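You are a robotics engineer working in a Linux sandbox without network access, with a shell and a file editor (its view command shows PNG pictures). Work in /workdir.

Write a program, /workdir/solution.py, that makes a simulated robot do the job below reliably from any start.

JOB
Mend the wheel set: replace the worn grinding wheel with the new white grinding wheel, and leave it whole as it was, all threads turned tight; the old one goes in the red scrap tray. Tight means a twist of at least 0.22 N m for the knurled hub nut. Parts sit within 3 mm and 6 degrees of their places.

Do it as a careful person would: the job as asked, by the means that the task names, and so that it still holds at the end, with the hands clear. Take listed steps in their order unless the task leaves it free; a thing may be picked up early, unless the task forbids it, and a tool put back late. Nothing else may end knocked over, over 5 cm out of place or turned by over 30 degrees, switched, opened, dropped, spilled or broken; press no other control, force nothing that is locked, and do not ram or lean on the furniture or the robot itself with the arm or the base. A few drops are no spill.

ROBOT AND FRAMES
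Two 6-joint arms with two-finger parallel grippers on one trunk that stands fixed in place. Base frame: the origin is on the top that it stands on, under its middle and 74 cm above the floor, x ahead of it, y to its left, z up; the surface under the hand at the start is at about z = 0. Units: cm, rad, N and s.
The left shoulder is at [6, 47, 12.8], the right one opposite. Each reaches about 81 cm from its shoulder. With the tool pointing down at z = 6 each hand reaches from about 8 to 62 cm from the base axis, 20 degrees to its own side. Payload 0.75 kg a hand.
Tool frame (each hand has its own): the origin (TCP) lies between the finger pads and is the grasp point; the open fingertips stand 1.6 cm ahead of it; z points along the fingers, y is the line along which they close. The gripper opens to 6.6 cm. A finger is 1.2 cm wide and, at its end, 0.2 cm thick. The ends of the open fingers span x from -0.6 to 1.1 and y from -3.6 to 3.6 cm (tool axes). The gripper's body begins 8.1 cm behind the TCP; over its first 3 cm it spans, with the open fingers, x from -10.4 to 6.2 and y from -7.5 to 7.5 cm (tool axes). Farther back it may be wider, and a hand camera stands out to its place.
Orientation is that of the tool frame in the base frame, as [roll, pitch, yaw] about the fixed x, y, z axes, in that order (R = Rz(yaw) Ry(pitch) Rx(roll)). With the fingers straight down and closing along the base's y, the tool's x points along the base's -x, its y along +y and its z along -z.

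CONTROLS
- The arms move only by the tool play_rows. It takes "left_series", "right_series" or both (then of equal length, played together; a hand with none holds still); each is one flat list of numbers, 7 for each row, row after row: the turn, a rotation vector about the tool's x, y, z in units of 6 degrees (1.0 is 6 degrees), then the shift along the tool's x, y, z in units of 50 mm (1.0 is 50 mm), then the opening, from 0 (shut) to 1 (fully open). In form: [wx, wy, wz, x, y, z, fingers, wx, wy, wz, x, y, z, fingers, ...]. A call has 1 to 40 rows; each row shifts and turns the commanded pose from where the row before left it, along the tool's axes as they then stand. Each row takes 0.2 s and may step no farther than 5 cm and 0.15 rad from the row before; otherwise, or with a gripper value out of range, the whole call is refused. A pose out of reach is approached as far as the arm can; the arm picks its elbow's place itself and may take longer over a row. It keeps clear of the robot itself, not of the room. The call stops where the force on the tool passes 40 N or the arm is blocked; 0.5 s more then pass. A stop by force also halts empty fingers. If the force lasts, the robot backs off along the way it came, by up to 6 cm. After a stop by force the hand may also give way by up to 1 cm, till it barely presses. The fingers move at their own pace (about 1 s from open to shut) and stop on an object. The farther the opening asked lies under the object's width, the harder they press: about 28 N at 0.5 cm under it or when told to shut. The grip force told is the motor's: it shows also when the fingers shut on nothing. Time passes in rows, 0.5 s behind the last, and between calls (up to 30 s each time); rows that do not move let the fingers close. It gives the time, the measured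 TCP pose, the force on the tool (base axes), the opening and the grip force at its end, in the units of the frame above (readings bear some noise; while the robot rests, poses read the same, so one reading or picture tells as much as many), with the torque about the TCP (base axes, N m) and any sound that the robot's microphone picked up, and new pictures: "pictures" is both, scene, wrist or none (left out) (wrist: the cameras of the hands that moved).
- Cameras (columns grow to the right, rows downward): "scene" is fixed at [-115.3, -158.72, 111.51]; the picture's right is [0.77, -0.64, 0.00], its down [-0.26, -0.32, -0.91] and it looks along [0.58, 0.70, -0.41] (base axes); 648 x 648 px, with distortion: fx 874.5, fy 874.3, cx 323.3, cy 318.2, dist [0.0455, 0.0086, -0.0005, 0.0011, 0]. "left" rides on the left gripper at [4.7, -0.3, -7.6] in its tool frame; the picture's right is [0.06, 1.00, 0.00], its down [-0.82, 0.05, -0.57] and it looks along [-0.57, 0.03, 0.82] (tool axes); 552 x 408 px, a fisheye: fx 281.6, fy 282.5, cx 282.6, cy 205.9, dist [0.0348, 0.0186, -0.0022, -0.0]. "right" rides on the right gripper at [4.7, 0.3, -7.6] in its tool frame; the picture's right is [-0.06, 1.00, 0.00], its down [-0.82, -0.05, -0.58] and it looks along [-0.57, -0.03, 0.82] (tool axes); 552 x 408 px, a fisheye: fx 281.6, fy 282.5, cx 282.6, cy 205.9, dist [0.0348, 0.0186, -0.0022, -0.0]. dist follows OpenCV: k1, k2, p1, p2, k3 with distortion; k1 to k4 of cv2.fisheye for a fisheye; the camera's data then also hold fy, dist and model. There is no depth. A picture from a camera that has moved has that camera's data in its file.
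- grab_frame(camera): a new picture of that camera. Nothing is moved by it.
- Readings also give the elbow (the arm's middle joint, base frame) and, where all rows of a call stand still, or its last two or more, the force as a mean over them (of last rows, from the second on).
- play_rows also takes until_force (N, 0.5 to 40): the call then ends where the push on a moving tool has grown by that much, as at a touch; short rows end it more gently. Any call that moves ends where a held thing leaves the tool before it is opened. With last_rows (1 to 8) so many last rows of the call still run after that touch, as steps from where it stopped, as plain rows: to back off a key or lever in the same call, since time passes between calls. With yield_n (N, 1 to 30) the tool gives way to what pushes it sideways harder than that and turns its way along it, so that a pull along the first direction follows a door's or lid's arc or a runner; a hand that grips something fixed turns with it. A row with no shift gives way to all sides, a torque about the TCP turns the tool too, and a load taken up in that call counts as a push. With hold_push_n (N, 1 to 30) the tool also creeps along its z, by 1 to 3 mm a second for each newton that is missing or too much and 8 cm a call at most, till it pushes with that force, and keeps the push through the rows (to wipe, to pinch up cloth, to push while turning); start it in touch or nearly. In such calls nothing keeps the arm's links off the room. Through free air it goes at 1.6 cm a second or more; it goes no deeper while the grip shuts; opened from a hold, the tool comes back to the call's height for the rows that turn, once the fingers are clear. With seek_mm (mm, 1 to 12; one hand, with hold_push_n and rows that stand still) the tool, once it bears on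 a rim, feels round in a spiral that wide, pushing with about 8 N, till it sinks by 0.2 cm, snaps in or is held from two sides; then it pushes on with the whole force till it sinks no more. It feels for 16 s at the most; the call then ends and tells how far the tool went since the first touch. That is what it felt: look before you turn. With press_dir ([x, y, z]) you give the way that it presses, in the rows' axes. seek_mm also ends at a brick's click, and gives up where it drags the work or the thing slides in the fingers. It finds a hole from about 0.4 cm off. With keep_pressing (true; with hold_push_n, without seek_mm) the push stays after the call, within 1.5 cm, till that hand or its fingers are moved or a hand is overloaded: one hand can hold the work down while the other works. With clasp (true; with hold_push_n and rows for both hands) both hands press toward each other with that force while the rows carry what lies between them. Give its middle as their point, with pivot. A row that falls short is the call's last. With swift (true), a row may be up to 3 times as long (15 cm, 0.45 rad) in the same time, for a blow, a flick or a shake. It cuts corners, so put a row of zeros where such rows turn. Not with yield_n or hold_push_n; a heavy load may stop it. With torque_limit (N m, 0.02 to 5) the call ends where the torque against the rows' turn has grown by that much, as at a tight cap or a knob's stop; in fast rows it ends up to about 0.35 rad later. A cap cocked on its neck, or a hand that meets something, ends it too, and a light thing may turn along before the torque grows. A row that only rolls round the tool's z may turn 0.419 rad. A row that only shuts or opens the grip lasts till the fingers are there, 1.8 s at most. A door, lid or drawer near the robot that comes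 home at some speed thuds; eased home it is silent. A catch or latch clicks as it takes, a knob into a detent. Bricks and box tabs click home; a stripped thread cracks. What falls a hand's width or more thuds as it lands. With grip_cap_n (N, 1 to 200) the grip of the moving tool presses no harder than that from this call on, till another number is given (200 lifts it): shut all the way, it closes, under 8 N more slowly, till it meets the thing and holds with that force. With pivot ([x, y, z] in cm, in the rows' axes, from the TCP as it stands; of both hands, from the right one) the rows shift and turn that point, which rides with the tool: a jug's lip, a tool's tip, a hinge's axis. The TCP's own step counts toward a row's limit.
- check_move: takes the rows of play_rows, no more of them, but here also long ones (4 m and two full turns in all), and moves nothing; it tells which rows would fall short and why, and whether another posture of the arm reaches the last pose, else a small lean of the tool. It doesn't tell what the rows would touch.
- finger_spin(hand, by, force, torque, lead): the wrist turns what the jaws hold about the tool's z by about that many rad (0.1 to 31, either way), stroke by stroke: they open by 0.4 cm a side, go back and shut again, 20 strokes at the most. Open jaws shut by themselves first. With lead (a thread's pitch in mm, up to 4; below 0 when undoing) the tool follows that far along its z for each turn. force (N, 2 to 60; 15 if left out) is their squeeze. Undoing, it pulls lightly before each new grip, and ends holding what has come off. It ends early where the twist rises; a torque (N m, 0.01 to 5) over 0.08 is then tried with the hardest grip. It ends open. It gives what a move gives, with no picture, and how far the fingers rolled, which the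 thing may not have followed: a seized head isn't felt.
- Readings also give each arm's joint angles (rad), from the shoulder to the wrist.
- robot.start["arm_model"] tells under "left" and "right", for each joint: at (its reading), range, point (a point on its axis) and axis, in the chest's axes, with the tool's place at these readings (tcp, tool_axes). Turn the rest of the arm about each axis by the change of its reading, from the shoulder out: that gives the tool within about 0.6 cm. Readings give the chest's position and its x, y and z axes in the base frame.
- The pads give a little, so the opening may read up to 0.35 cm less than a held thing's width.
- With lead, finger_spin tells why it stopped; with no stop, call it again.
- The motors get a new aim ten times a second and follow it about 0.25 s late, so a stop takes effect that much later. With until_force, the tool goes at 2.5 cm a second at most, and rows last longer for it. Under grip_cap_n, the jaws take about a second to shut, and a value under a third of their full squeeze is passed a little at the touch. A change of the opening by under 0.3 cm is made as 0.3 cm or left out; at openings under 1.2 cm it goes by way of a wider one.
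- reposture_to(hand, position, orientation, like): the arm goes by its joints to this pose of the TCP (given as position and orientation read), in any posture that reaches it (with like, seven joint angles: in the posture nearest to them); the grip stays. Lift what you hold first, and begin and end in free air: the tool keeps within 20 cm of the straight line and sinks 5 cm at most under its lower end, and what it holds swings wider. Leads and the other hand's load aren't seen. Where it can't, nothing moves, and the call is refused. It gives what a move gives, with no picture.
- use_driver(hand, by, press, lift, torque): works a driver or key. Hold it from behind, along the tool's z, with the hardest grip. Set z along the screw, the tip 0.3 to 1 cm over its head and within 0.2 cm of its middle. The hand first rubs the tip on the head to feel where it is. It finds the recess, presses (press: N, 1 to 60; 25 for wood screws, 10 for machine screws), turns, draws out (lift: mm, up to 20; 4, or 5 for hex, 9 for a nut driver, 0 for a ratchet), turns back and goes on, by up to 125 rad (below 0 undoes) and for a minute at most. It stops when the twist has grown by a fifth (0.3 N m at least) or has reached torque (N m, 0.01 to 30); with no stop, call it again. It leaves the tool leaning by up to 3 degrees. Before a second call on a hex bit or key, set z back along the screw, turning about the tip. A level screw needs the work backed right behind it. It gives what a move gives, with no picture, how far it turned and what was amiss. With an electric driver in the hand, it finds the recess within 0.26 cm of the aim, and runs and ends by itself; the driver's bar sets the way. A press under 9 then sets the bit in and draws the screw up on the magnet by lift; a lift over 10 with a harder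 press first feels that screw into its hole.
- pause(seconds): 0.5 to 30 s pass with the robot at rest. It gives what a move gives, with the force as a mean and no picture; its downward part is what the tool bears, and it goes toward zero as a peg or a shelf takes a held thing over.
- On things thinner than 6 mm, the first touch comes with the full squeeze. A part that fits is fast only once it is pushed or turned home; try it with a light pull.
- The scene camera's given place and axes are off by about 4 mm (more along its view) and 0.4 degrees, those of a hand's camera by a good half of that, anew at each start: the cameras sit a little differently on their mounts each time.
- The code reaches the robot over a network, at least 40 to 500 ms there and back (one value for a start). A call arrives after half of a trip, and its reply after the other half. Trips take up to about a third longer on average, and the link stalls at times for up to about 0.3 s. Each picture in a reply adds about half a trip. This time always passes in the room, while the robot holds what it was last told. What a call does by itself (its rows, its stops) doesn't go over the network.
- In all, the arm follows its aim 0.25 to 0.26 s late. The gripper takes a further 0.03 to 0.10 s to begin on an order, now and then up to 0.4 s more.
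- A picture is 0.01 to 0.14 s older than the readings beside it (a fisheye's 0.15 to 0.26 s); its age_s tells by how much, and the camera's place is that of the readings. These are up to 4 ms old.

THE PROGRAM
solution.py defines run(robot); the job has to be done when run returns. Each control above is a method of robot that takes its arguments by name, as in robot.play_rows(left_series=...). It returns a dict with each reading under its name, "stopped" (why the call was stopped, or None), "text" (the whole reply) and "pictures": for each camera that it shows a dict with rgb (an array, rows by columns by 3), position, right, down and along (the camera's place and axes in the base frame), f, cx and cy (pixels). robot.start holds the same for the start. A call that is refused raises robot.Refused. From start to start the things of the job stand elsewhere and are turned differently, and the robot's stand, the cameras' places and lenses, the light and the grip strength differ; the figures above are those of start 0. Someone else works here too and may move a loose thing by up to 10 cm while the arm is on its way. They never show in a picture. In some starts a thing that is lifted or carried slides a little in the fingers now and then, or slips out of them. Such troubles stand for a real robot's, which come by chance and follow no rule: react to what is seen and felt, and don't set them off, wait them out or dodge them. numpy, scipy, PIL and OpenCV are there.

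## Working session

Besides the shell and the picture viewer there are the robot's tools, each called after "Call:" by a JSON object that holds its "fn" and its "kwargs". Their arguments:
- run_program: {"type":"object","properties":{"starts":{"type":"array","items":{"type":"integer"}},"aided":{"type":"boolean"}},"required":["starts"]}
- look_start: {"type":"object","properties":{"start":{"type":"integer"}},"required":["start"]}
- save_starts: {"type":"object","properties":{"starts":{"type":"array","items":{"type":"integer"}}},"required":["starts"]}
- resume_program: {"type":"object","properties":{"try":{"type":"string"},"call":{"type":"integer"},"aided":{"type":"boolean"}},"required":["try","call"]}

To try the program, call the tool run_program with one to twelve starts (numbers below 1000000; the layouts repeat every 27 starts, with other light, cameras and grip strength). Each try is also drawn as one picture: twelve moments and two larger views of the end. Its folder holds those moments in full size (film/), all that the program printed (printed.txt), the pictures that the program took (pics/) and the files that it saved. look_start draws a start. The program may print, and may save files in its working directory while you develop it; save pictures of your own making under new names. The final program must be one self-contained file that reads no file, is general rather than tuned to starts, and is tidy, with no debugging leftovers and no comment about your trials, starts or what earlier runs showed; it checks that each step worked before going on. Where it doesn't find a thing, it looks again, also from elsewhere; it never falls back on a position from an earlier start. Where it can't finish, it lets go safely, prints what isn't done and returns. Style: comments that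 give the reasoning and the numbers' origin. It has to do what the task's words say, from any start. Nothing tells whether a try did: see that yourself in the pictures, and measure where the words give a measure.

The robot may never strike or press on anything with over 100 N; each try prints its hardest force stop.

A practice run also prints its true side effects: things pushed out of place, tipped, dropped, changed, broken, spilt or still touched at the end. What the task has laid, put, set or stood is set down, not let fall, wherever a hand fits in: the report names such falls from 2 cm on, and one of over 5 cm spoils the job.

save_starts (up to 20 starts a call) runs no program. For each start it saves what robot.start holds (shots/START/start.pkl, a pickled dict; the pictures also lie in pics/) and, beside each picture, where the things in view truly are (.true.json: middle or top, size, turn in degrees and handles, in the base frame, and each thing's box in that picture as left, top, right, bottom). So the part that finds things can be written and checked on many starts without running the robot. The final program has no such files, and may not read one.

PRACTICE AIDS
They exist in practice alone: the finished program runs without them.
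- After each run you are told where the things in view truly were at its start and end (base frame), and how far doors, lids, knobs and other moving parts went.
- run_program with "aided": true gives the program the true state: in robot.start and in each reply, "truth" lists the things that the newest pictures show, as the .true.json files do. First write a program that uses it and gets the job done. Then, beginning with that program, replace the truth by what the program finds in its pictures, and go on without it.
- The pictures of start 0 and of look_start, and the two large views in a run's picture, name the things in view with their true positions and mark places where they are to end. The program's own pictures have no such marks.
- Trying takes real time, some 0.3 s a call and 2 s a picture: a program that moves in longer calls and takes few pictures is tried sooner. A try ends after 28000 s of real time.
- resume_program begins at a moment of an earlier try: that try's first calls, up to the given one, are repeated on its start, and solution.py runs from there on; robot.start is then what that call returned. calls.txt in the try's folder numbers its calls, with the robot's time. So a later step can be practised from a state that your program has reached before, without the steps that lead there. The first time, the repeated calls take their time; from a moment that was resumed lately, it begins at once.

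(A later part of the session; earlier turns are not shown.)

```bash
cd /workdir; sed -n 120,183p src/20_things.py; cat src/40_arm.py src/50_room.py
```

```text
            along = np.abs(X[..., 2:] - (foot + top) / 2) - (top - foot) / 2
            found.append(box_distance(np.concatenate([across, along], -1)))
        return np.min(found, 0)

    def outline(self, eye, step):
        """Points on all edges that `eye` might see, and the edges' directions (own frame)."""
        eye = (eye - self.p) @ self.R
        points, tangents = [], []

        def line(a, b):
            count = int(np.linalg.norm(b - a) / step)
            points.append(a + np.outer((np.arange(count) + 0.5) / max(count, 1), b - a))
            tangents.append(np.tile(unit(b - a), (count, 1)))

        for kind, size, foot, top, _ in self.pieces:
            for z in (top, foot) if top - foot > 0.1 else (top,):
                if kind == "block":
                    corners = np.array([(x * size[0], y * size[1], z)
                                        for x, y in ((1, 1), (1, -1), (-1, -1), (-1, 1))])
                    for i in range(4):
                        line(corners[i], corners[i - 1])
                else:
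                    for radius in filter(None, size):
                        points.append(circle(radius, z, max(12, int(2 * np.pi * radius / step))))
                        tangents.append(np.cross(UP, points[-1]) / radius)
            if kind == "disc" and np.hypot(*eye[:2]) > size[0]:
                for side in (-1, 1):
                    t = np.arctan2(eye[1], eye[0]) + side * np.arccos(size[0] / np.hypot(*eye[:2]))
                    line(size[0] * heading(t) + foot * UP, size[0] * heading(t) + top * UP)
        return np.vstack(points), np.vstack(tangents)


def cast_rays(things, eye, rays):
    """For each ray: how far it goes, the colour it meets and a number for that face (0: bench)."""
    depth = np.where(rays[:, 2] < -1e-6, eye[2] / np.maximum(-rays[:, 2], 1e-6), 1e4)
    colour = np.tile(np.array(COLOURS["bench"], float), (len(rays), 1))
    face, number = np.zeros(len(rays), int), 0
    for thing in things:
        o, d = (eye - thing.p) @ thing.R, rays @ thing.R
        d = np.where(np.abs(d) < 1e-9, 1e-9, d)
        a, b = d[:, 0] ** 2 + d[:, 1] ** 2, d[:, :2] @ o[:2]

        def through_tube(radius):
            square = b * b - a * (o[:2] @ o[:2] - radius ** 2)
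            root = np.sqrt(np.maximum(square, 0))
            return (-b - root) / a, np.where(square > 0, (root - b) / a, -1e5)

        for kind, size, foot, top, name in thing.pieces:
            number += 2
            near, far = np.sort([(foot - o[2]) / d[:, 2], (top - o[2]) / d[:, 2]], axis=0)
            if kind == "disc":
                enter, leave = through_tube(size[0])
            else:
                walls = np.sort([(s * np.array(size) - o[:2]) / d[:, :2] for s in (-1, 1)], axis=0)
                enter, leave = walls[0].max(1), walls[1].min(1)
            t = np.maximum(near, enter)
            if kind == "disc" and size[1]:
                enter, out = through_tube(size[1])
                t = np.where((enter < t) & (t < out), out, t)
            hit = (t < np.minimum(far, leave)) & (t > 0) & (t < depth)
            upright = (t > near)[hit]
            depth[hit], face[hit] = t[hit], number + upright
            colour[hit] = np.outer(np.where(upright, 0.72, 1.0), COLOURS[name])  # sides get less light
    return depth, colour, face


# ---------------------------------------------------------------- one arm

# The joints as their readings show them in free moves: how far (rad) a command has to lead before
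# the joint overcomes its friction, how that grows with the joint's load (rad per N m), and how far
# the joint gives under the arm's own weight (rad per N m).
FRICTION = np.array([3.2, 8.6, 4.9, 4.3, 4.5, 3.7]) / 1000
FRICTION_BY_LOAD = np.array([0, 1.25, 0.85, 0, 0, 0]) / 1000
SOFTNESS = np.array([0, 2.7, 1.6, 9.4, 4.4, 0]) / 1000
SOFTNESS_TO_LOAD = np.array([0, 4.6, 4.3, 22, 8, 87]) / 1000  # the motors make up for part of the own weight only
FULL_GAP = 6.6


def row(pose, to, opening):
    """The row of play_rows that leads from one pose to another."""
    return np.r_[to_rotvec(pose[1].T @ to[1]) / np.radians(6), (to[0] - pose[0]) @ pose[1] / 5,
                 np.clip(opening / FULL_GAP, 0, 1)]


class Arm:
    """Moves one arm in true coordinates.

    Rows are steps of the commanded pose, so that pose is tracked in `aim`. The commands lead the
    wanted joint angles (`goal`) by the friction (`rubbing`, -1 to 1 for each joint), by the sag
    under the arm's own weight and a `weight` between the fingers, and by a `trim` for the rest."""

    def __init__(self, robot, side):
        self.robot, self.side = robot, side
        self.as_read, self.chain = Chain(side, robot.start), Chain(side, robot.start)
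        self.read(robot.start)
        p, R = self.aim = self.as_read.pose(self.q)
        picture = robot.start["pictures"][side]
        self.camera_p, self.camera_R = R.T @ (picture["position"] - p), R.T @ camera_axes(picture)
        self.opening, self.goal = self.gap, self.q.copy()
        self.rubbing, self.trim = np.zeros(6), np.zeros(6)
        self.weight = 0.0
        self.held = self.in_hand = None  # the part in the fingers, and its pose in the tool frame
        # Up in front of its own shoulder an arm is out of the other one's way.
        self.home = self.chain.solve(self.chain.shoulder + [22, 0, 19], axes(-UP, heading(np.pi)), 1)
        self.claim = None  # postures that the other arm has to leave room for
        self.gain = np.ones(3, np.float32)

    def read(self, reply):
        """Take over a reply's readings; the pose has finer digits than the joint angles."""
        self.reply, side = reply, self.side
        q = np.delete(reply[side + "_joint angles"], 2)
        p, R = self.as_read.pose(q)
        shift, turn = self.as_read.jacobian(q)
        seen = Rotation.from_euler("xyz", reply[side + "_orientation"]).as_matrix()
        A = np.vstack([shift.T / 0.01, turn.T / 0.0005, np.eye(6) / 0.001])
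        b = np.r_[(reply[side + "_position"] - p) / 0.01, to_rotvec(seen @ R.T) / 0.0005, np.zeros(6)]
        self.q = q + np.linalg.lstsq(A, b, rcond=None)[0]
        self.gap = reply[side + "_grip_width"]
        self.twist = abs(reply[side + "_moment"][2])

    @property
    def pose(self):
        return self.chain.pose(self.q)

    @property
    def bend(self):
        return 1 if self.goal[4] > 0 else -1

    @property
    def spin(self):
        """The tool's angle about its own z."""
        return self.chain.sign * self.goal[5]

    @property
    def lag(self):
        """How far the hand is from its goal."""
        return self.pose[0] - self.chain.pose(self.goal)[0]

    def spheres(self):
        """Where the arm is, or is going to be."""
        P, radii = arm_spheres(self.chain, self.q if self.claim is None else self.claim, hand_spheres(self.gap))
        return P.reshape(1, -1, 3), np.tile(radii, len(P))

    def lost_aim(self):
        """After a stop the robot sets the commanded pose to the measured one."""
        self.aim, self.goal = self.as_read.pose(self.q), self.q.copy()
        self.rubbing, self.trim = np.zeros(6), np.zeros(6)

    def command(self, q):
        """The joint angles to ask for so that the arm, coming from its last goal, stops at q."""
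        self.rubbing = np.clip(self.rubbing + (q - self.goal) / 0.003, -1, 1)
        self.goal = np.array(q)
        own, load = self.chain.torques(q, self.weight)
        friction = FRICTION + FRICTION_BY_LOAD * np.abs(own + load)
        return q + friction * self.rubbing - SOFTNESS * own - SOFTNESS_TO_LOAD * load + self.trim

    def play(self, path, openings=None):
        """Run through joint angles, a row for each. Returns why the robot stopped, or None."""
        rows = []
        for i, q in enumerate(path):
            if openings is not None:
                self.opening = openings[i]
            ps, Rs = between([self.aim, self.as_read.pose(self.command(q))], 4.5, 0.14)
            for pose in zip(ps[1:], Rs[1:]):
                rows.append(row(self.aim, pose, self.opening))
                self.aim = pose
        for first in range(0, len(rows), 40):
            stopped = self.send(rows[first:first + 40])
            if stopped:
                return stopped
        return None

    def allows(self, path, opening):
        """Whether the robot's own guard would let the hand through these joint angles."""
        path = path[np.linspace(0, len(path) - 1, min(len(path), 40)).round().astype(int)]
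        poses = [self.aim, *zip(*self.as_read.pose(path - SOFTNESS * self.chain.torques(path, 0.0)[0]))]
        rows = [row(pose, to, opening) for pose, to in zip(poses, poses[1:])]
        return "fall short" not in self.robot.check_move(**{self.side + "_series": np.ravel(rows).tolist()})["text"]

    def send(self, rows, **options):
        self.read(self.robot.play_rows(**{self.side + "_series": np.ravel(rows).tolist()}, **options))
        stopped = self.reply["stopped"] or ("out of reach" if "out of reach" in self.reply["text"] else None)
        if stopped:
            self.lost_aim()
        return stopped

    def roll(self, to, **options):
        """Turn the last joint alone, to a given spin."""
        turn = to - self.spin
        count = int(abs(turn) / 0.4) + 1
        self.aim = self.aim[0], self.aim[1] @ about(2, turn)
        self.goal = np.r_[self.goal[:5], self.chain.sign * to]
        return self.send([[0, 0, turn / count / np.radians(6), 0, 0, 0, self.opening / FULL_GAP]] * count, **options)

    def line(self, poses, step=1.5, turn=0.08):
        """Joint angles along straight lines from the present goal through true poses."""
        ps, Rs = between([self.chain.pose(self.goal)] + list(poses), step, turn)
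        path = self.chain.solve(ps[1:], Rs[1:], self.bend)
        if (self.chain.margin(path) < 0).any():
            raise Mishap(f"the {self.side} arm cannot reach a pose")
        return path

    def glide(self, *poses, step=1.5, turn=0.08):
        return self.play(self.line(poses, step, turn))

    def gets_there(self, back, give):
        """Whether the hand is at its goal, with less than `give` cm of lag in the direction `back`.

        The force reading is mostly friction, so a block is told by the lag. Friction too can hold
        the hand back by 5 mm, but unlike an obstacle it gives way when that much more is asked."""
        if self.lag @ back > give and np.linalg.norm(self.lag) < 1.0:
            trim, self.trim = self.trim, self.trim + 0.8 * (self.goal - self.q)
            if self.play([self.goal] * 2):
                return False
            self.trim = trim
        return self.lag @ back < give and np.linalg.norm(self.lag) < 1.0

    def ease(self, *poses, step=0.4, give=0.45):
        """Move slowly where something may be in the way. Returns whether the hand got there."""
        back = unit(self.chain.pose(self.goal)[0] - poses[-1][0])
        return not self.glide(*poses, step=step, turn=0.025) and self.gets_there(back, give)

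    def settle(self, *poses, within=0.17):
        """In free air: go through some poses, if any, and correct what is then still lacking."""
        stopped = poses and self.glide(*poses)
        goal = self.goal.copy()
        for _ in range(3):
            miss = goal - self.q
            if stopped or np.linalg.norm(self.lag) > 2.0:
                raise Mishap(f"the {self.side} hand met something")
            if np.linalg.norm(self.lag) < within and np.abs(miss).max() < 0.1 * within:
                break
            # A joint that stopped short is asked for more. One that overshot only has its lead for
            # the friction turned round, since more than that would make it overshoot again.
            self.trim += np.where(miss * self.rubbing < 0, 0.0, 0.8 * miss)
            self.goal = self.q.copy()
            stopped = self.play([goal, goal])

    def wriggle(self, high, low, R, width):
        """Go down in a star of strokes across the way, so that a bore which rests on a step of
        the spindle passes the very middle and drops. Returns whether the hand got down."""
        stopped = self.glide((high, R), step=0.4)
        star = [(high + (low - high) * k / 10 + width * heading(2.8 * k), R) for k in range(10)]
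        return not (stopped or self.glide(*star, (low, R), step=1.2 * width)) and self.gets_there(UP, 0.42)

    def swing(self, goal):
        """Go to joint angles by the joints, which also passes through a straight wrist.

        A long swing is made in pieces, so that the robot has no cause to choose a way of its own."""
        for count in range(1, 6):
            tcp = self.chain.pose(np.linspace(self.goal, goal, 8 * count + 1))[0]
            pieces = [tcp[8 * i:8 * i + 9] for i in range(count)]
            if all(rod_distance(P, P[0], P[-1] + 1e-6, 0).max() < 14 and P[:, 2].min() > P[[0, -1], 2].min() - 3.5
                   for P in pieces):
                break
        self.trim = np.zeros(6)
        for q in np.linspace(self.goal, goal, count + 1)[1:]:
            before = self.goal, self.rubbing
            command = self.command(q)
            p, R = self.as_read.pose(command)
            try:
                self.read(self.robot.reposture_to(
                    hand=self.side, position=p.tolist(), like=np.insert(command, 2, 0).tolist(),
                    orientation=Rotation.from_matrix(R).as_euler("xyz").tolist()))
            except self.robot.Refused:
                self.goal, self.rubbing = before
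                raise
            self.aim = p, R
            if self.reply["stopped"]:
                self.lost_aim()
                raise Mishap(f"the {self.side} arm was stopped: {self.reply['stopped']}")

    def fingers(self, opening, rows=1):
        self.rubbing = np.zeros(6)
        return self.play([self.goal] * rows, np.linspace(self.gap, opening, rows + 1)[1:])

    def rest(self):
        """Take the lead for the friction off: a joint that stands with it creeps on by that much."""
        self.rubbing = np.zeros(6)
        return self.play([self.goal] * 2)

    def look(self, room):
        """A picture from this hand, taken when the arm has rested for longer than the picture's age."""
        self.rest()
        return View(self.robot.grab_frame(camera=self.side)["pictures"][self.side], self, room)


# ---------------------------------------------------------------- keeping clear

# The arms keep within a box round the work: a rack stands along the bench's back, 48 cm from the
# wheel set (before or behind the robot), and a wall beside the bench.
HALF_DEPTH, HALF_WIDTH = 41.0, 60.0
GOOD = 2.5  # a clearance in cm beyond which more is no better
WHEEL_WEIGHT = 5.0  # N
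SHOULDER_TORQUE = 12.5  # N m as Chain.torques has it; a little over this the motor gives out


def load_spheres(part, p, R):
    """A part as spheres in the tool frame, where it has the pose p, R."""
    radius = 1.0 if part.is_wheel else 1.25
    centres = circle(part.radius - 0.8 * radius, part.height / 2, 18 if part.is_wheel else 8)
    if part.is_wheel:
        centres = np.vstack([centres, circle(3.8, part.height / 2, 8)])
    return np.column_stack([p + centres @ R.T, np.full(len(centres), radius)])


class Room:
    """The arms and all that they have to keep clear of."""

    def __init__(self, arms):
        self.arms = arms
        self.things = [Thing("mast foot", (0, 0, 0)), Thing("mast", (0, 0, 7), about(1, -0.3))]
        self.middle = np.array([15.0, 0.0, 0.0])  # of the work: between the hands, till the wheel set is found
        self.unknown_up_to = 0.0  # hands keep above this height while the things aren't all found
        self.random = np.random.default_rng(0)

    def named(self, name):
        return [thing for thing in self.things if thing.name == name]

    def other(self, arm):
        return self.arms[arm is self.arms[0]]

    def group(self, base):
        """A thing and all that is on it."""
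        return [base] + [thing for thing in self.things if thing.on is base]

    def under(self, thing):
        """All that a thing stands on, down to the bench."""
        return [thing.on] + self.under(thing.on) if thing.on else []

    def distance(self, P, skip=()):
        return np.min([thing.distance(P) for thing in self.things if thing not in skip], 0)

    def clearance(self, arm, q, gap, touching=(), carried=None, load=np.zeros((0, 4)), floor=0.0):
        """For each posture: the least distance from the arm and its load to anything else, up to GOOD.
        What is left of the joints' range and of the shoulder's strength counts as a distance too.

        touching: the things that the fingers and the load are meant to come close to.
        carried, load: a part in the fingers, and its spheres in the tool frame."""
        q = np.atleast_2d(q)
        least = np.minimum(12 * (arm.chain.margin(q) - 0.03), GOOD)
        if carried is not None and carried.is_wheel:
            strain = np.abs(sum(arm.chain.torques(np.nan_to_num(q), WHEEL_WEIGHT))[..., 1])
            least = np.minimum(least, 0.8 * (SHOULDER_TORQUE - strain))
        reached = least > 0
        hand = np.vstack([load, hand_spheres(gap)])
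        count, tips = len(hand), len(hand) - BODY_SPHERES
        if not reached.any():
            return least
        P, radii = arm_spheres(arm.chain, q[reached], hand)
        found = [self.distance(P, [carried, *touching]) - radii,
                 HALF_DEPTH - np.abs(P[..., 0] - self.middle[0]) - radii, HALF_WIDTH - np.abs(P[..., 1]) - radii]
        found += [thing.distance(P[:, tips:]) - radii[tips:] for thing in touching if thing is not carried]
        # The height over the bench is known far better than any other distance.
        found.append(8 * (P[..., 2] - radii - max(floor, self.unknown_up_to))[:, len(load):count])
        # The robot shortens rows where the hand nears its own body, hence the 1.5 cm.
        own = slice(count, count + 8)  # the upper arm and the elbow's half of the forearm
        found.append(sphere_gaps(P[:, :count], radii[:count], P[:, own], radii[own]) - 1.5)
        found += [base_distance(P[:, :count], a.chain.shoulder) - radii[:count] - 1.5 for a in self.arms]
        found.append(sphere_gaps(P, radii, *self.other(arm).spheres()) - 1.5)
        # It does the same at its mast, within the bounds that check_move tells; these go by the readings.
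        P, radii = arm_spheres(arm.as_read, q[reached], hand_spheres(gap))
        found.append(box_distance(np.stack([np.hypot(P[..., 0], P[..., 1]) - 6.0, P[..., 2] - 6.5], -1)) - radii)
        found.append(rod_distance(P, 7 * UP, (-15, 0, 56), 3.3) - radii)
        found.append(rod_distance(P, (-13, 0, 61), (-13, 0, 70), 9.0) - radii)  # the head on the mast
        least[reached] = np.minimum(least[reached], np.concatenate(found, 1).min(1))
        return least

    def route(self, arm, goal, direct=True):
        """Postures to swing through to `goal` with an empty hand, or None."""
        def clearances(q):
            return self.clearance(arm, q, FULL_GAP, floor=3.0)

        def free(a, b):
            q, wanted = np.linspace(a, b, int(np.abs(b - a).max() / 0.04) + 2), 1.8
            # Near a tight start or goal, the way need not be much wider than it is there.
            for end, there in zip(ends, tight):
                wanted = np.minimum(wanted, there - 0.2 + 3 * np.abs(q - end).max(1))
            return bool((clearances(q) > wanted).all())

        ends = np.array([arm.goal, goal])
        tight = clearances(ends)
        if direct and free(arm.goal, goal):
            return [goal]
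        for spread in (0.15, 0.3, 0.6):
            vias = arm.goal + self.random.random((120, 1)) * (goal - arm.goal)
            vias += self.random.normal(0, spread, vias.shape)
            vias = vias[clearances(vias) > 2.0]
            vias = vias[np.argsort(np.abs(vias - arm.goal).max(1) + np.abs(vias - goal).max(1))][:25]
            firsts, lasts = [], []
            for via in vias:
                firsts += [via] * free(arm.goal, via)
                lasts += [via] * free(via, goal)
                if firsts and lasts and firsts[-1] is lasts[-1]:
                    return [via, goal]
            for first, last in itertools.product(firsts[:5], lasts[:5]):
                if free(first, last):
                    return [first, last, goal]
        return None

    def viewpoints(self, arm, target, distances, looked_at=(), below=None):
        """Clear postures from which the hand's camera has `target` in free view, just over the fingertips.

        below: a thing under the target whose top has to show as well."""
        away, rise, bearing, roll = (a.ravel() for a in np.meshgrid(
            distances, np.radians([45, 60, 75] + [38] * (below is not None)), np.radians(np.arange(0, 360, 30)), np.radians(np.arange(0, 360, 30))))
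        facing = about(2, bearing) @ about(1, -np.pi / 2 - rise) @ about(2, roll)
        eyes = target - away[:, None] * facing[..., 2]
        R = facing @ about(1, 0.3)  # the line of sight lies 0.3 rad from the tool's z, toward its -x
        q = np.vstack([arm.chain.solve(eyes - R @ arm.camera_p, R, bend) for bend in (1, -1)])
        eyes = np.vstack([eyes, eyes])
        usable = self.clearance(arm, q, FULL_GAP, floor=6.0) >= 2.0
        q, eyes = q[usable], eyes[usable]
        sight = eyes[:, None] + np.linspace(0.1, 0.75, 10)[:, None] * (target - eyes)[:, None]
        hidden = np.minimum(self.distance(sight, looked_at), sphere_gaps(sight, 0, *self.other(arm).spheres()))
        usable = hidden.min(1) > 3.0
        if below is not None:
            sight = eyes[:, None] + np.linspace(0.3, 0.9, 25)[:, None] * (below.p + below.height * UP - eyes)[:, None]
            usable &= self.distance(sight, [below]).min(1) > 0.6
        return q[usable]
```

```bash
cd /workdir; cat src/60_ways.py
```

```text
# ---------------------------------------------------------------- ways to take and set down

TIPS = 1.6  # the fingertips stand this far ahead of the TCP
OVER_SPINDLE = SPINDLE_TIP + 1.7  # height of a part's foot when it is carried over the hub
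THREAD_TOP = 15.75  # height of the nut's foot where it rests on the thread's first turn
LEANS = (0.45, -0.45, 0.8, -0.8)  # of the hand at a ring that stands where it can't be reached from straight above
STROKE = 2.85  # the last joint's range each way, less a margin


def from_above(part, foot):
    """Tool pose at a ring on the z axis. The fingertips end 0.3 cm over its foot; at the spacer higher,
    which keeps the gripper's body over the spindle's tip, and at a rest well over its plate."""
    return (foot + TIPS + {"spacer": 1.0, "rest": 1.4}.get(part.name, 0.3)) * UP, axes(-UP, heading(0))


def at_rim(height, tilt, back=0.0):
    """Tool pose at a wheel on the z axis, with a finger over and one under its rim: the wheel is too
    wide for the gripper. The fingertips are at `height`; the hand points down by `tilt` degrees."""
    R = axes([-np.cos(np.radians(tilt)), 0, -np.sin(np.radians(tilt))], heading(np.pi / 2))
    return np.array([PINCH - TIPS + back, 0, height]) - TIPS * R[:, 2], R


def manoeuvre(part, on, foot, taking):
    """The poses that set a part down with its foot at a height on the z axis; backwards they take it.

    Returns the poses with the part (from over the place down to it), those of the empty hand
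    from there on, and the fingers' gap for these."""
    base = on.name if on else "bench"
    if not part.is_wheel:
        over = from_above(part, OVER_SPINDLE if base == "hub" else foot + 6.5)
        return [over, from_above(part, foot + (0.0 if taking else 0.08))], [over], FULL_GAP
    middle, high = foot + part.height / 2, OVER_SPINDLE + part.height / 2
    if base == "hub" and taking and middle > 9:
        # On the way up the hand points up by as much as a wheel droops in the fingers, since a wheel
        # jams on the spindle at 5 degrees. The gap lets a finger in between the two wheels.
        laden = [at_rim(high, -1.5), at_rim(middle + 0.6, -1.5), at_rim(middle + 0.05, 0)]
        return laden, [at_rim(middle + 0.1, 0.5, 4.2), at_rim(high, 10, 5)], 2.8
    if base == "hub" and taking:
        # The gripper's rail reaches 7.5 cm down at 9.7 cm behind the tips. At the lower wheel it takes
        # a tilt of 4.5 degrees to clear even the tray's floor, so the hand comes in steeply and levels late.
        laden = [at_rim(high, -1.5), at_rim(middle + 2.6, -1.5), at_rim(middle + 0.05, 4.5)]
        return laden, [at_rim(middle - 0.2, 20, 1.8), at_rim(middle, 30, 4.2), at_rim(high, 20, 5)], 2.8
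    if base == "hub":
        # The lower wheel goes its last 2 cm on the lower finger as the gripper opens, so the hand stays level.
        low = max(middle + 0.1, 9.6)
        gap = FULL_GAP if low > middle + 1 else 2.7
        return [at_rim(high, 0), at_rim(low, 0)], [at_rim(low, 0, 4.5), at_rim(high, 10, 5)], gap
    if base == "rest":
        # At 14 degrees the rail clears the bench, and the wheel just touches the rest's far edge.
        return [at_rim(16, 14), at_rim(5.75, 14)], [at_rim(5.75, 14, 4.5), at_rim(17, 20, 5)], FULL_GAP
    # The wheel's far edge meets the tray's floor; the lower finger then lets the near edge down.
    # That brings the wheel 2 to 3 cm toward the hand, so it is put in 2 cm beyond the middle.
    empty = [at_rim(3.9, 50, -2.6), at_rim(4.9, 50, 1.2), at_rim(17, 45, 4)]
    return [at_rim(16, 28, -1), at_rim(6.55, 28, -2)], empty, FULL_GAP


def smooth(chain, q):
    """Whether rows can follow joint paths: in range, with no jump and no straight wrist."""
    return ((chain.margin(q) > 0.04).all(-1) & (np.abs(q[..., 4]) > 0.22).all(-1)
            & (np.abs(np.diff(q, axis=-2)) < 0.5).all((-1, -2)))


def grip_width(part):
    return part.height if part.is_wheel else 2 * part.radius


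def threaded(part, on):
    return part.name == "nut" and on is not None and on.name == "hub"


class Way:
    """A manoeuvre at a place, turned to a bearing. The `hold` is an angle of the hand on the part:
    at a wheel a half roll or none, at a ring its lean about the line between the pads."""

    def __init__(self, arm, part, on, place, taking, bearing, hold):
        self.arm, self.part, self.on, self.place = arm, part, on, np.array(place, float)
        self.taking, self.bearing, self.hold = taking, bearing, hold
        self.q, self.clearance = None, 0.0  # the postures along it and the room they leave, set by the planner
        self.lay_out()

    def lay_out(self, in_hand=None):
        """Work out the poses, for a part that sits in the hand as meant or as measured."""
        laden, empty, self.gap = manoeuvre(self.part, self.on, self.place[2], self.taking)
        if self.part.is_wheel:
            (p, R), hold, shift = at_rim(self.part.height / 2, 0), about(2, self.hold), np.zeros(3)
        else:
            # The pads touch a ring 1 cm ahead of the TCP. A leaning fingertip's corner needs more height.
            (p, R), hold = from_above(self.part, 0), about(1, self.hold)
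            shift = (1 - 0.35 * abs(self.hold)) * UP - hold @ UP
        turn = about(2, self.bearing)
        self.in_hand = -(p + R @ shift) @ R @ hold, (R @ hold).T
        poses = [(self.place * [1, 1, 0] + turn @ (p + R @ shift), turn @ R @ hold) for p, R in laden + empty]
        if in_hand is not None:
            # The part is round, so of its turn in the hand only the tilt of its axis matters.
            level = from_rotvec(np.cross(in_hand[1][:, 2], self.in_hand[1][:, 2]))
            poses = [(p + R @ (self.in_hand[0] - level @ in_hand[0]), R @ level) for p, R in poses]
        self.laden, self.empty = poses[:len(laden)], poses[len(laden):]


class Planner:
    """Chooses arm, bearing and path for bringing a part from one place to another."""

    def __init__(self, room):
        self.room = room
        self.failed = []  # ways that didn't work; those like them are the last to be chosen

    def clearance(self, arm, *arguments, **options):
        """Clearances with the idle arm at home, which is where it will be."""
        idle = self.room.other(arm)
        idle.claim = idle.home
        found = self.room.clearance(arm, *arguments, **options)
        idle.claim = None
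        return found

    def ways(self, arm, part, on, place, taking, holds=None, bends=(1, -1)):
        """All ways of one arm at a place that keep clear of everything."""
        found, bearings = [], np.radians(np.arange(0, 360, 7.5 if part.is_wheel else 15))
        touching = self.room.group(on) if on else []
        turns = about(2, bearings)
        for hold in holds or ((0.0, np.pi) if part.is_wheel else (0.0,)):
            first = Way(arm, part, on, place * UP, taking, 0.0, hold)
            ps, Rs = between(first.laden + first.empty, 2.5, 0.15)
            count = len(between(first.laden, 2.5, 0.15)[0])
            for bend in bends:
                q = arm.chain.solve(place * [1, 1, 0] + ps @ np.swapaxes(turns, 1, 2), turns[:, None] @ Rs, bend)
                usable = np.flatnonzero(smooth(arm.chain, q))
                if not len(usable):
                    continue
                laden = self.clearance(arm, q[usable, :count], grip_width(part), touching, part)
                empty = self.clearance(arm, q[usable, count - 1:], first.gap, touching, part)
                if threaded(part, on):  # the hand turns all the way round there
                    spun = [np.r_[q[usable[0], count - 1, :5], spin] for spin in np.linspace(-STROKE, STROKE, 24)]
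                    empty = np.minimum(empty, self.clearance(arm, spun, FULL_GAP, touching).min())
                for i, least in zip(usable, np.minimum(laden.min(1), empty.min(1))):
                    if least > 0.3:
                        alike = sum(way.arm is arm and np.abs(way.q[0] - q[i, 0]).max() < 0.3 for way in self.failed)
                        found.append(Way(arm, part, on, place, taking, bearings[i], hold))
                        found[-1].q, found[-1].clearance = q[i], least - 1.2 * alike
        return found

    def carry(self, way, start):
        """Postures that bring the part from posture `start` to the beginning of a way, or None."""
        chain, part = way.arm.chain, way.part
        (p0, R0), (p1, R1) = chain.pose(start), chain.pose(way.q[0])
        aside, load = unit(np.cross(UP, p1 - p0)), load_spheres(part, *way.in_hand)
        steps = (1.8, 0.07) if part.is_wheel else (2.5, 0.12)
        for off, rise, share in itertools.product((0, 9, -9), (0, 4), (0.5, 0.25, 0.75)):
            via = p0 + share * (p1 - p0) + off * aside
            via[2] = max(p0[2], p1[2]) + rise
            poses = [(p0, R0), (via, R0 @ from_rotvec(share * to_rotvec(R0.T @ R1))), (p1, R1)]
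            q = chain.solve(*between(poses, *steps), np.sign(start[4]))
            if smooth(chain, q):
                clear = self.clearance(way.arm, q, grip_width(part), carried=part, load=load)
                if clear.min() > min(1.2, clear[0] - 0.15, clear[-1] - 0.15):
                    return q
        return None

    def pair(self, takes, puts):
        """The roomiest way to take and way to set down between which the part can be carried."""
        pairs = [(min(take.clearance, put.clearance) + 0.1 * (take.clearance + put.clearance)
                  - 0.25 * np.abs(take.q[0] - put.q[0]).max() - 0.05 * np.abs(take.q[-1] - take.arm.goal).max(),
                  take, put)
                 for take in takes for put in puts
                 if take.arm is put.arm and take.hold == put.hold and take.q[0, 4] * put.q[0, 4] > 0
                 and (take.part.name != "rest" or take.bearing == put.bearing)]  # a rest is not to be turned
        pairs.sort(key=lambda entry: -entry[0])
        # Neighbours in the list fail alike, so go on through it in growing strides.
        for i in np.unique(np.geomspace(1, len(pairs), 40).astype(int)) if pairs else ():
            _, take, put = pairs[i - 1]
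            if self.carry(put, take.q[0]) is not None:
                return take, put
        return None

    def plan(self, part, on, place):
        """Ways to take a part where it is and to set it down at a place, or None."""
        takes, puts = [], []
        for arm in self.room.arms:
            own = self.ways(arm, part, part.on, part.p, True)
            takes, puts = takes + own, puts + (self.ways(arm, part, on, place, False) if own else [])
        return self.pair(takes, puts)

    def onward(self, take, on, place):
        """A way to set down the part that was taken, from where the hand now is, or None."""
        arm = take.arm
        here = Way(arm, take.part, take.on, take.place, True, take.bearing, take.hold)
        here.q, here.clearance = arm.goal[None], GOOD
        ways = self.pair([here], self.ways(arm, take.part, on, place, False, (take.hold,), (arm.bend,)))
        return ways and ways[1]

    def rehearse(self, pink_rest):
        """Plan all moves of the wheels, with the pink one waiting on a certain rest.

        Returns the least clearance and the spheres that the hands will sweep; nothing is changed."""
        room, named = self.room, self.room.named
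        things, (hub,), (tray,) = room.things, named("hub"), named("tray")
        (pink,), (worn,), (white,) = (named(colour + " wheel") for colour in ("pink", "worn", "white"))
        before = [(wheel, wheel.p, wheel.on) for wheel in (pink, worn, white)]
        room.things = [thing for thing in things if thing.is_wheel or thing.on is not hub]
        least, swept = GOOD, []
        for wheel, on in ((pink, pink_rest), (worn, tray), (white, hub), (pink, hub)):
            ways = self.plan(wheel, on, place_on(wheel, on))
            if ways is None:
                least = 0.0
                break
            for way in ways:
                P, radii = arm_spheres(way.arm.chain, way.q, hand_spheres(way.gap))
                swept.append(np.column_stack([P.reshape(-1, 3), np.tile(radii, len(P))]))
                least = min(least, way.clearance)
            wheel.p, wheel.on = place_on(wheel, on), on
        for wheel, p, on in before:
            wheel.p, wheel.on = p, on
        room.things = things
        return least, np.vstack(swept) if swept else None

    def on_bench(self, P):
        """Those of some places that are sure to be on the bench.

        Its edge doesn't show against the floor, but it is a rectangle square to the robot,
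        so it reaches at least as far each way as the things that stand on it."""
        feet = np.vstack([thing.p + circle(thing.radius, 0) for thing in self.room.things if thing.on is None])
        return P[(P[:, 0] > feet[:, 0].min() + 3) & (P[:, 0] < feet[:, 0].max() - 3) & (np.abs(P[:, 1]) < 40)]

    def stands(self, rest):
        """Places for a rest, its own if possible and others 4 cm apart, at which a wheel on it touches nothing."""
        room, found = self.room, []
        P = np.vstack([rest.p, self.on_bench(grid(rest.p, 14.0, 1.0, 0)[:, :3])])
        skip = [rest] + room.named("leaflet")  # its block is oversize, and the hand's clearance keeps it off
        P = P[room.distance(P[:, None] + circle(7.5, ON_REST + 0.65, 48), skip).min(1) > 1.0]
        P = P[room.distance(P[:, None] + circle(4.5, 0.3), [rest]).min(1) > 0.0]
        for arm in room.arms:  # a wheel's far edge dips to 2.2 cm as it is set down
            P = P[base_distance(P[:, None] + circle(7.5, 2.2, 48), arm.chain.shoulder).min(1) > 0.6]
        for p in P[np.argsort(np.linalg.norm(P - rest.p, axis=1), kind="stable")]:
            found += [p] * all(np.linalg.norm(p - other) >= 4 for other in found)
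        return found

    def waiting_place(self):
        """A free rest for the pink wheel, where that is to stand, and the room that the wheels' moves then need.

        A rest is only moved where the wheels can't be moved otherwise, or only with under 0.65 cm to spare."""
        room, best, most = self.room, None, 0.0
        options = [(np.linalg.norm(p - rest.p), rest, p) for rest in room.named("rest")
                   if room.group(rest) == [rest] for p in self.stands(rest)]
        for shift, rest, place in sorted(options, key=lambda option: option[0])[:16]:
            if shift and most > 0.65:
                break
            if not shift or self.plan(rest, None, place):
                stands, rest.p = rest.p, place
                least, swept = self.rehearse(rest)
                rest.p = stands
                if least > most + 0.2 * (shift > 0):
                    best, most = (rest, place, swept), least
        if best is None:
            raise Trouble("the wheels cannot be moved without touching something")
        return best

    def spots(self, ring, keep_free):
        """Places (support, foot) for a ring that are clear of all things and of some spheres.

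        Those on the bench come first, in order of their distance from the hub; the last resort is
        the top of a part that came off before it, and so goes back on after it."""
        room, (hub,) = self.room, self.room.named("hub")
        P = self.on_bench(grid(hub.p, 44, 2.0, 0)[:, :3])
        P = P[np.min([room.distance(P + z * UP, [ring]) for z in (1, 4, 8)], 0) > ring.radius + 2.2]
        P = P[np.linalg.norm(P - room.named("tray")[0].p, axis=1) > 12]
        found = [(None, p) for p in P[np.argsort(np.linalg.norm(P - hub.p, axis=1))]]
        found += [(thing, place_on(ring, thing)) for thing in room.things
                  if SEATS.get(thing.name, 0) > SEATS[ring.name] and room.group(thing) == [thing]]
        return [(on, p) for on, p in found
                if (Thing(ring.name, p).distance(keep_free[:, :3]) - keep_free[:, 3]).min() > 1.5]

    def parking(self, ring, keep_free):
        """Ways to bring a ring to the first spot with room to spare, else to the roomiest; or None.

        The hand leans if it has to, but only toward a spot from which it can take the ring upright."""
        spots, best = self.spots(ring, keep_free), None
        for holds in ((0.0,), LEANS):
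            takes = {arm: self.ways(arm, ring, ring.on, ring.p, True, holds) for arm in self.room.arms}
            for spot, arm in itertools.product(spots, filter(takes.get, takes)):
                most = best[1].clearance if best else 0.0
                if most > 2.0:
                    break
                puts = [way for way in self.ways(arm, ring, *spot, False) if way.clearance > most]
                if puts and holds is LEANS:
                    puts = self.ways(arm, ring, *spot, False, {take.hold for take in takes[arm]})
                best = self.pair(takes[arm], [way for way in puts if way.clearance > most]) or best
            if best:
                return best
        return None

    def tipping(self, ring):
        """An arm, its first posture and its poses to tip over a ring that stands on its rim.

        The shut fingers push along the ring's axis near its top, toward the side with more room.
        They rise as they push, like the face that they touch; a level push only slides the ring."""
        room, options = self.room, []
        middle = ring.p + ring.R[:, 2] * ring.height / 2
        for push in (ring.R[:, 2], -ring.R[:, 2]):
            lands = middle + (ring.radius + ring.height / 2) * push
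            free = min(room.distance(lands, [ring]), *(base_distance(lands, a.chain.shoulder) for a in room.arms))
            for arm, bearing, lean, bend in itertools.product(room.arms, range(0, 360, 30), (0.0, *LEANS), (1, -1)):
                R = axes(-UP, heading(np.radians(bearing))) @ about(1, lean)
                touch = middle - ring.height / 2 * push + 0.4 * ring.radius * UP - TIPS * R[:, 2]
                poses = [(touch + along * push + up * UP, R) for along, up in ((-3.2, 6), (-3.2, -1.2), (3.2, 2.4))]
                down, across = (arm.chain.solve(*between(part), bend) for part in (poses[:2], poses[1:]))
                if smooth(arm.chain, np.vstack([down, across])):
                    least = min(self.clearance(arm, down, 0.0).min(),
                                self.clearance(arm, across, 0.0, carried=ring).min())
                    # A little chance in the choice keeps a second attempt from being the same.
                    merit = least + min(free, 8.0) - abs(lean) + 0.5 * room.random.random()
                    options += [(merit, arm, down[0], poses)] * bool(least > 0.5)
        if not options:
            raise Trouble(f"the {ring.name} stands on its rim where no hand can get at it")
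        return max(options, key=lambda option: option[0])[1:]


def place_on(part, on):
    """Where a part's foot belongs on the hub, a rest, the tray or another part."""
    seat = THREAD_TOP if part.name == "nut" else SEATS[part.name]
    return on.p * [1, 1, 0] + {"hub": seat, "rest": ON_REST, "tray": IN_TRAY}.get(on.name, on.p[2] + on.height) * UP
```

```bash
cd /workdir; cat src/70_survey.py src/90_job.py
```

```text
# ---------------------------------------------------------------- knowing the bench

# The least score of marks that counts as the thing: near where it is expected, and anywhere on the bench.
FOUND, SURE = 0.6, 0.68


def grid(centre, reach, step, z, turns=(0.0,)):
    """Trials for a Search within `reach` of a place."""
    side = np.arange(-reach, reach + 0.01, step)
    trials = np.stack(np.meshgrid(centre[0] + side, centre[1] + side, z, turns), -1).reshape(-1, 4)
    return trials[np.hypot(*(trials[:, :2] - centre[:2]).T) <= reach]


def wheel_set(place):
    """The hub with all its parts as they are at the start."""
    hub = Thing("hub", place * [1, 1, 0])
    return [hub] + [Thing(name, hub.p + seat * UP, on=hub) for name, seat in SEATS.items() if name != "white wheel"]


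class Bench:
    """Moves empty hands, takes pictures and keeps the room's things up to date with them."""

    def __init__(self, robot):
        self.robot = robot
        self.arms = [Arm(robot, side) for side in ("left", "right")]
        self.room, self.hub = Room(self.arms), None

    def travel(self, arm, goal):
        """Swing an empty hand to a posture along a clear route."""
        for attempt in range(4):
            route = self.room.route(arm, goal, direct=attempt == 0)
            if route is None:
                continue
            try:
                for via in route:
                    arm.swing(via)
                return
            except self.robot.Refused:
                pass  # the robot's own check is stricter than this route's; try another one
        raise Mishap(f"no clear route for the {arm.side} arm")

    def go_home(self, arm):
        if np.abs(arm.goal - arm.home).max() > 0.2:
            self.travel(arm, arm.home)

    def look_at(self, arm, target, distances, looked_at=(), unlike=(), below=None):
        """A list of one view of a place, or of none if the arm has no posture for it.

        It is taken from the nearest posture, or from the one most unlike some earlier views."""
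        q = self.room.viewpoints(arm, target, distances, looked_at, below)
        merit = -np.abs(q - arm.goal).max(1)
        earlier = [view.q for view in unlike if view.arm is arm]
        if earlier:
            # Turns of the wrist's roll and spin count less, since they have twice the others' range.
            apart = np.linalg.norm((q[:, None] - earlier) * [2, 1.5, 1.5, 0.6, 1, 0.5], axis=2).min(1)
            merit = apart + 0.25 * merit
        for _ in range(min(len(q), 4)):
            try:
                self.travel(arm, q[merit.argmax()])
                return [arm.look(self.room)]
            except Mishap:
                merit -= 10 * (np.abs(q - q[merit.argmax()]).max(1) < 0.6)
        return []

    def search(self, views, thing, trials, step, turn=0.0):
        """The best place for a thing among trials, and its score. It can't stand in another thing."""
        others = [t for t in self.room.things if t is not thing and t is not thing.on and t.on is not thing]
        apart = np.min([t.distance(trials[:, :3] + UP * thing.height / 2)
                        for t in others if t.on is None or t.on is not thing.on], 0)
        trials = trials[apart > 0.75 * min(thing.radius, 4.0)]
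        return Search(views, thing, others).best(trials, step, turn) if views and len(trials) else (None, 0.0)

    def fit(self, views, thing, turn=0.0):
        """Shift a thing, and turn it with this spread, onto its edges. Returns how well they match."""
        things = self.room.things
        edges = adjust(views, things, [([thing], [1.0, 1.0, 0, 0, 0, turn])], reaches=(12, 8, 5, 3, 2))
        return np.concatenate([found.weight[found.thing == things.index(thing)] for found in edges] + [[0]]).mean()

    def discover(self, views, thing, trials, step, turn=0.0):
        """Add a thing to the room if the views show it."""
        found, score = self.search(views, thing, trials, step, turn)
        if score >= SURE:
            thing.p, thing.R = found[:3], about(2, found[3]) @ thing.R
            self.room.things.append(thing)
        return score >= SURE

    def survey(self):
        """Find all things and calibrate both arms by them."""
        room, middle = self.room, self.room.middle + 8 * UP
        room.unknown_up_to = 27.0  # the tallest thing on the bench is the leaflet
        for arm in self.arms:
            self.go_home(arm)
        views = []
        for arm in self.arms * 3:
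            views += self.look_at(arm, middle, (34, 40), unlike=views)
            pink = Thing("pink wheel", middle)
            found, score = self.search(views[-1:], pink, grid(middle, 30, 1.0, SEATS[pink.name]), 1.0)
            if score >= FOUND:
                break
            self.go_home(arm)
        else:
            raise Trouble("the wheel set was not found")
        room.things += wheel_set(found[:3])
        self.hub, room.middle = room.named("hub")[0], found[:3]
        room.unknown_up_to = 19.0  # the views of the wheel set are all near it, far from the leaflet
        views = self.calibrate(arm)
        for attempt in range(8):
            missing = self.find_the_rest(views)
            if not missing:
                break
            for arm in self.arms:  # look round the wheel set, a quarter at a time and then in between
                views += self.look_at(arm, self.hub.p + 25 * heading(attempt * np.pi * 0.625), (45, 55), unlike=views)
                self.go_home(arm)
        else:
            raise Trouble(f"the {missing} was not found")
        self.turn_tray(views)
        loose = [(room.group(thing), [1, 1, 0, 0, 0, 0.1 * (thing.name in ("hub", "tray"))])
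                 for thing in room.things if thing.name in ("hub", "tray", "rest")]
        loose += [([thing], [0.2, 0.2, 0, 0, 0, 0]) for thing in room.things if thing.is_wheel]  # play in the bore
        adjust(views, room.things, loose, arms=self.arms)
        room.unknown_up_to = 0.0

    def turn_tray(self, views):
        """The tray is so nearly square that it takes its edges to tell the long side from the short one."""
        (tray,), fits = self.room.named("tray"), []
        for pose in [(tray.p, about(2, turn) @ tray.R) for turn in (0, np.pi / 2)]:
            tray.p, tray.R = pose
            fits.append((self.fit(views, tray, 0.1), tray.p, tray.R))
        _, tray.p, tray.R = max(fits, key=lambda fit: fit[0])

    def calibrate(self, first):
        """Fit the arms' error figures so that six unlike views from each hand agree on where the
        wheel set stands. Returns those views."""
        stack, views, used, edges = self.room.group(self.hub), [], [], []
        for arm in (first, self.room.other(first)):
            for _ in range(14):
                if sum(view.arm is arm for view in used) == 6:
                    break
                for view in self.look_at(arm, self.hub.p + 9 * UP, (24, 32), stack, views):
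                    views.append(view)
                    # The readings are too far off for edges to be matched at once: first find the set in
                    # this view alone, then let the camera go to wherever fits the set's outline best.
                    pink = Thing("pink wheel", self.hub.p)
                    found, score = Search([view], pink, []).best(grid(pink.p, 12, 0.8, SEATS[pink.name]), 0.8)
                    if score >= FOUND:
                        edges += adjust([view], wheel_set(found[:3]), slack=(2.0, 0.06), reaches=(10, 7, 5, 3))
                        used.append(view)
                        view.slack[:] = 0
                        view.place()
            self.go_home(arm)
            if sum(view.arm is arm for view in used) < 4:
                raise Trouble(f"the {arm.side} hand got too few views of the wheel set to be calibrated")
        loose = [(stack, [5, 5, 0, 0, 0, 0.1])]
        adjust(used, stack, loose, arms=self.arms, reaches=(100,), edges=edges)
        adjust(used, stack, loose, arms=self.arms, reaches=(6, 4, 3))
        return used

    def find_the_rest(self, views):
        """Search the views for the things round the wheel set. Returns the name of one still missing."""
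        room, centre = self.room, self.hub.p
        if not room.named("leaflet"):
            # It leans back by 31 degrees and is set up to face the wheel set, more or less.
            trials = np.array([np.r_[centre + away * heading(bearing), bearing + skew]
                               for away in np.arange(14, 40, 2.0) for bearing in np.arange(0, 6.28, 0.1)
                               for skew in np.arange(-0.5, 0.51, 0.1)])
            self.discover(views, Thing("leaflet", centre, about(1, 0.54)), trials, 2.0, 0.1)
        if not room.named("tray"):
            self.discover(views, Thing("tray", centre), grid(centre, 45, 2.0, 0, np.arange(0, 3.1, 0.2)), 2.0, 0.2)
        if not room.named("white wheel"):
            white = Thing("white wheel", centre)
            if self.discover(views, white, grid(centre, 45, 1.0, ON_REST), 1.0):
                white.on = Thing("rest", white.p * [1, 1, 0])
                room.things.append(white.on)
        for name in ("leaflet", "tray", "white wheel"):
            if not room.named(name):
                return name
        for _ in range(3):
            if not self.discover(views, Thing("rest", centre), grid(centre, 42, 0.8, 0), 0.8):
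                break
        return "free rest" if len(room.named("rest")) < 2 else None


# ---------------------------------------------------------------- the job

class Job(Handler):
    """Takes the wheel set apart down to the worn wheel and builds it up again on the white one."""

    def __init__(self, robot):
        super().__init__(robot)
        self.to_do = [(name, "aside") for name in ("nut", "collar", "flange")]
        self.to_do += [("pink wheel", "rest"), ("spacer", "aside"), ("worn wheel", "tray")]
        self.to_do += [(name, "hub") for name in ("white wheel", "spacer", "pink wheel", "flange", "collar", "nut")]
        self.rest, self.rest_places = None, {}  # what the pink wheel waits on, and where that is to stand
        self.swept = None  # the room that the wheels' moves need
        self.origin = self.destination = None  # (support, foot) from and to which a part is being moved
        self.detour = False  # whether that destination is only a stop on the way

    def prepare(self):
        """Find everything, and make sure that the wheels can be moved before anything is undone."""
        self.survey()
        self.rest, place, self.swept = self.planner.waiting_place()
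        self.rest_places = {"place for the work": place, "old place": self.rest.p}
        shift = np.linalg.norm(place - self.rest.p)
        self.to_do[:0] = [("rest", "place for the work")] * bool(shift)
        self.to_do += [("rest", "old place")] * bool(shift > 3.0)  # up to 5 cm it counts as in its place

    def plan(self, part, where):
        """Ways to take a part and to set it down at its destination, or None."""
        if part is self.rest:
            return self.planner.plan(part, None, self.rest_places[where])
        if where == "aside":
            waiting = [np.r_[self.rest.p + 2 * UP, 7.8]] * (self.room.group(self.rest) == [self.rest])
            return self.planner.parking(part, np.vstack([self.swept] + waiting))
        on = self.rest if where == "rest" else self.room.named(where)[0]
        return self.planner.plan(part, on, place_on(part, on))

    def lying_places(self, part, step):
        """Where a part may have come to lie: what it would be on, and trials for a Search there."""
        yield None, grid(self.hub.p, 45, step, 0)
        if part.name not in SEATS:
            return
        yield self.hub, grid(self.hub.p, 0, 1, [SEATS[part.name], SPINDLE_STEP, SPINDLE_TIP])
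        for thing in self.room.things:
            if thing is not part and thing.name in ("tray", "rest", *SEATS):
                reach = thing.radius if thing.is_wheel or thing.name == "tray" else 1.5
                yield thing, grid(thing.p, reach, step, place_on(part, thing)[2])

    def locate(self, part):
        """Search for a part that has slipped or been shifted: first where it was, then all round."""
        room, last, views = self.room, part.p * [1, 1, 0], []
        step = min(part.radius / 5, 1.0)
        arms = sorted(self.arms, key=lambda arm: np.linalg.norm(arm.pose[0] - last))
        for attempt in range(10):
            target = last if attempt < 4 else self.hub.p + 20 * heading(2.4 * attempt)
            arm = arms[attempt % 2]
            self.go_home(room.other(arm))
            views += self.look_at(arm, target + 4 * UP, (30, 40), room.group(self.hub), views)
            if len(views) < 2:  # it takes two views to tell a height
                continue
            finds, part.R = [], np.eye(3)
            for part.on, trials in self.lying_places(part, step):
                near = np.linalg.norm((trials[:, :3] - last)[:, :2], axis=1) < (14 if attempt < 4 else 60)
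                found, score = self.search(views, part, trials[near], step)
                # Steel has look-alikes on the wheels, so of two finds the nearer one is favoured.
                merit = score and score - 0.01 * np.linalg.norm((found[:3] - last)[:2])
                finds.append((merit, found, score, part.on))
            _, found, score, part.on = max(finds, key=lambda find: find[0])
            if score >= FOUND / 2:  # a ring on its rim shows only that much of a lying one's marks
                part.p = found[:3]
                if self.stands_on_rim(part, views) or score >= FOUND:
                    return
        raise Trouble(f"the {part.name} is lost")

    def stands_on_rim(self, part, views):
        """Fit a part as lying and a ring also as standing on its rim, and keep the pose that fits better."""
        lying, p = self.fit(views, part), part.p
        if not part.is_wheel and part.on is not self.hub and part is not self.rest:
            part.R = about(1, np.pi / 2)
            trials = grid(p, 5.0, 0.6, p[2] + part.radius, np.arange(0, np.pi, 0.3))
            found, score = self.search(views, part, trials, 0.6, 0.3)
            if score >= FOUND:
                part.p, part.R = found[:3], about(2, found[3]) @ part.R
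                if self.fit(views, part, 0.3) > max(lying, 0.16):  # edges that are not there get up to 0.15
                    return True
        part.p, part.R = p, np.eye(3)
        return False

    def attempt(self, part, where):
        """Take a part, unless it is in the fingers, and set it down. Returns whether it has arrived."""
        if self.way is None:
            ways = self.plan(part, where)
            # A ring that has come to lie in a tight corner is first fetched out of it.
            self.detour = ways is None and where == "hub" and not part.is_wheel
            ways = self.plan(part, "aside") if self.detour else ways
            if ways is None:
                raise Mishap(f"no way was found to move the {part.name}")
            self.origin, self.destination = (part.on, part.p), (ways[1].on, ways[1].place)
            if not self.pick_up(ways[0]):
                return False
        self.set_down(*self.destination)
        return not self.detour

    def bring(self, part, where):
        """Move a part to its destination, trying again by other ways after each mishap."""
        self.planner.failed, self.watched = [], []
        for _ in range(12):
            self.way = self.way if any(arm.held for arm in self.arms) else None
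            try:
                if part.on_rim:
                    self.lay_flat(part)
                elif self.attempt(part, where):
                    return
                else:
                    continue
            except Mishap as mishap:
                print(f"Trying again, since {mishap}.")
                self.planner.failed += [self.way] * (self.way is not None)
            if not any(arm.held for arm in self.arms):
                self.locate(part)
                if self.has_arrived(part, where):
                    return
        raise Trouble(f"the {part.name} could not be brought to its place")

    def has_arrived(self, part, where):
        """Whether a part lies where it is wanted; the nut also has to be tightened there."""
        if part.on is None or part.on.name != where or part.name == "nut":
            return False
        miss = part.p - place_on(part, part.on)
        return abs(miss[2]) < 0.3 and np.linalg.norm(miss) < (4.0 if where == "tray" else 1.0)

    def work(self):
        self.prepare()
        while self.to_do:
            name, where = self.to_do[0]
            self.bring(self.rest if name == "rest" else self.room.named(name)[0], where)
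            self.to_do.pop(0)

    def withdraw(self):
        """Put down whatever is still held, and take the hands away."""
        for arm in self.arms:
            if arm.held:
                try:
                    self.set_down(*self.origin)
                except (Trouble, self.robot.Refused):
                    self.put_down_here(arm)
        for arm in self.arms:
            self.go_home(arm)

    def put_down_here(self, arm):
        """The last resort: lower the hand till the part rests on something, let go and draw back."""
        p, R = arm.chain.pose(arm.goal)
        for z in np.arange(p[2], 1.5, -0.8):
            if arm.held and not arm.ease((np.r_[p[:2], z], R)):
                break
        arm.held, arm.weight = None, 0.0
        arm.fingers(FULL_GAP, rows=8)
        back = arm.pose[0] - 5 * R[:, 2]
        arm.glide((back, R), (np.r_[back[:2], p[2]], R), step=0.8)


def run(robot):
    job = Job(robot)
    for stage in (job.work, job.withdraw):
        try:
            stage()
        except (Trouble, robot.Refused) as trouble:
            print(f"Stopped, since {trouble}.")
    for name, where in job.to_do:
        print(f"Not done: the {name} has still to be put {'aside' if where == 'aside' else 'on the ' + where}.")
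    if not job.to_do:
        print("The white wheel is on, the nut is tight and the worn wheel lies in the scrap tray.")
```

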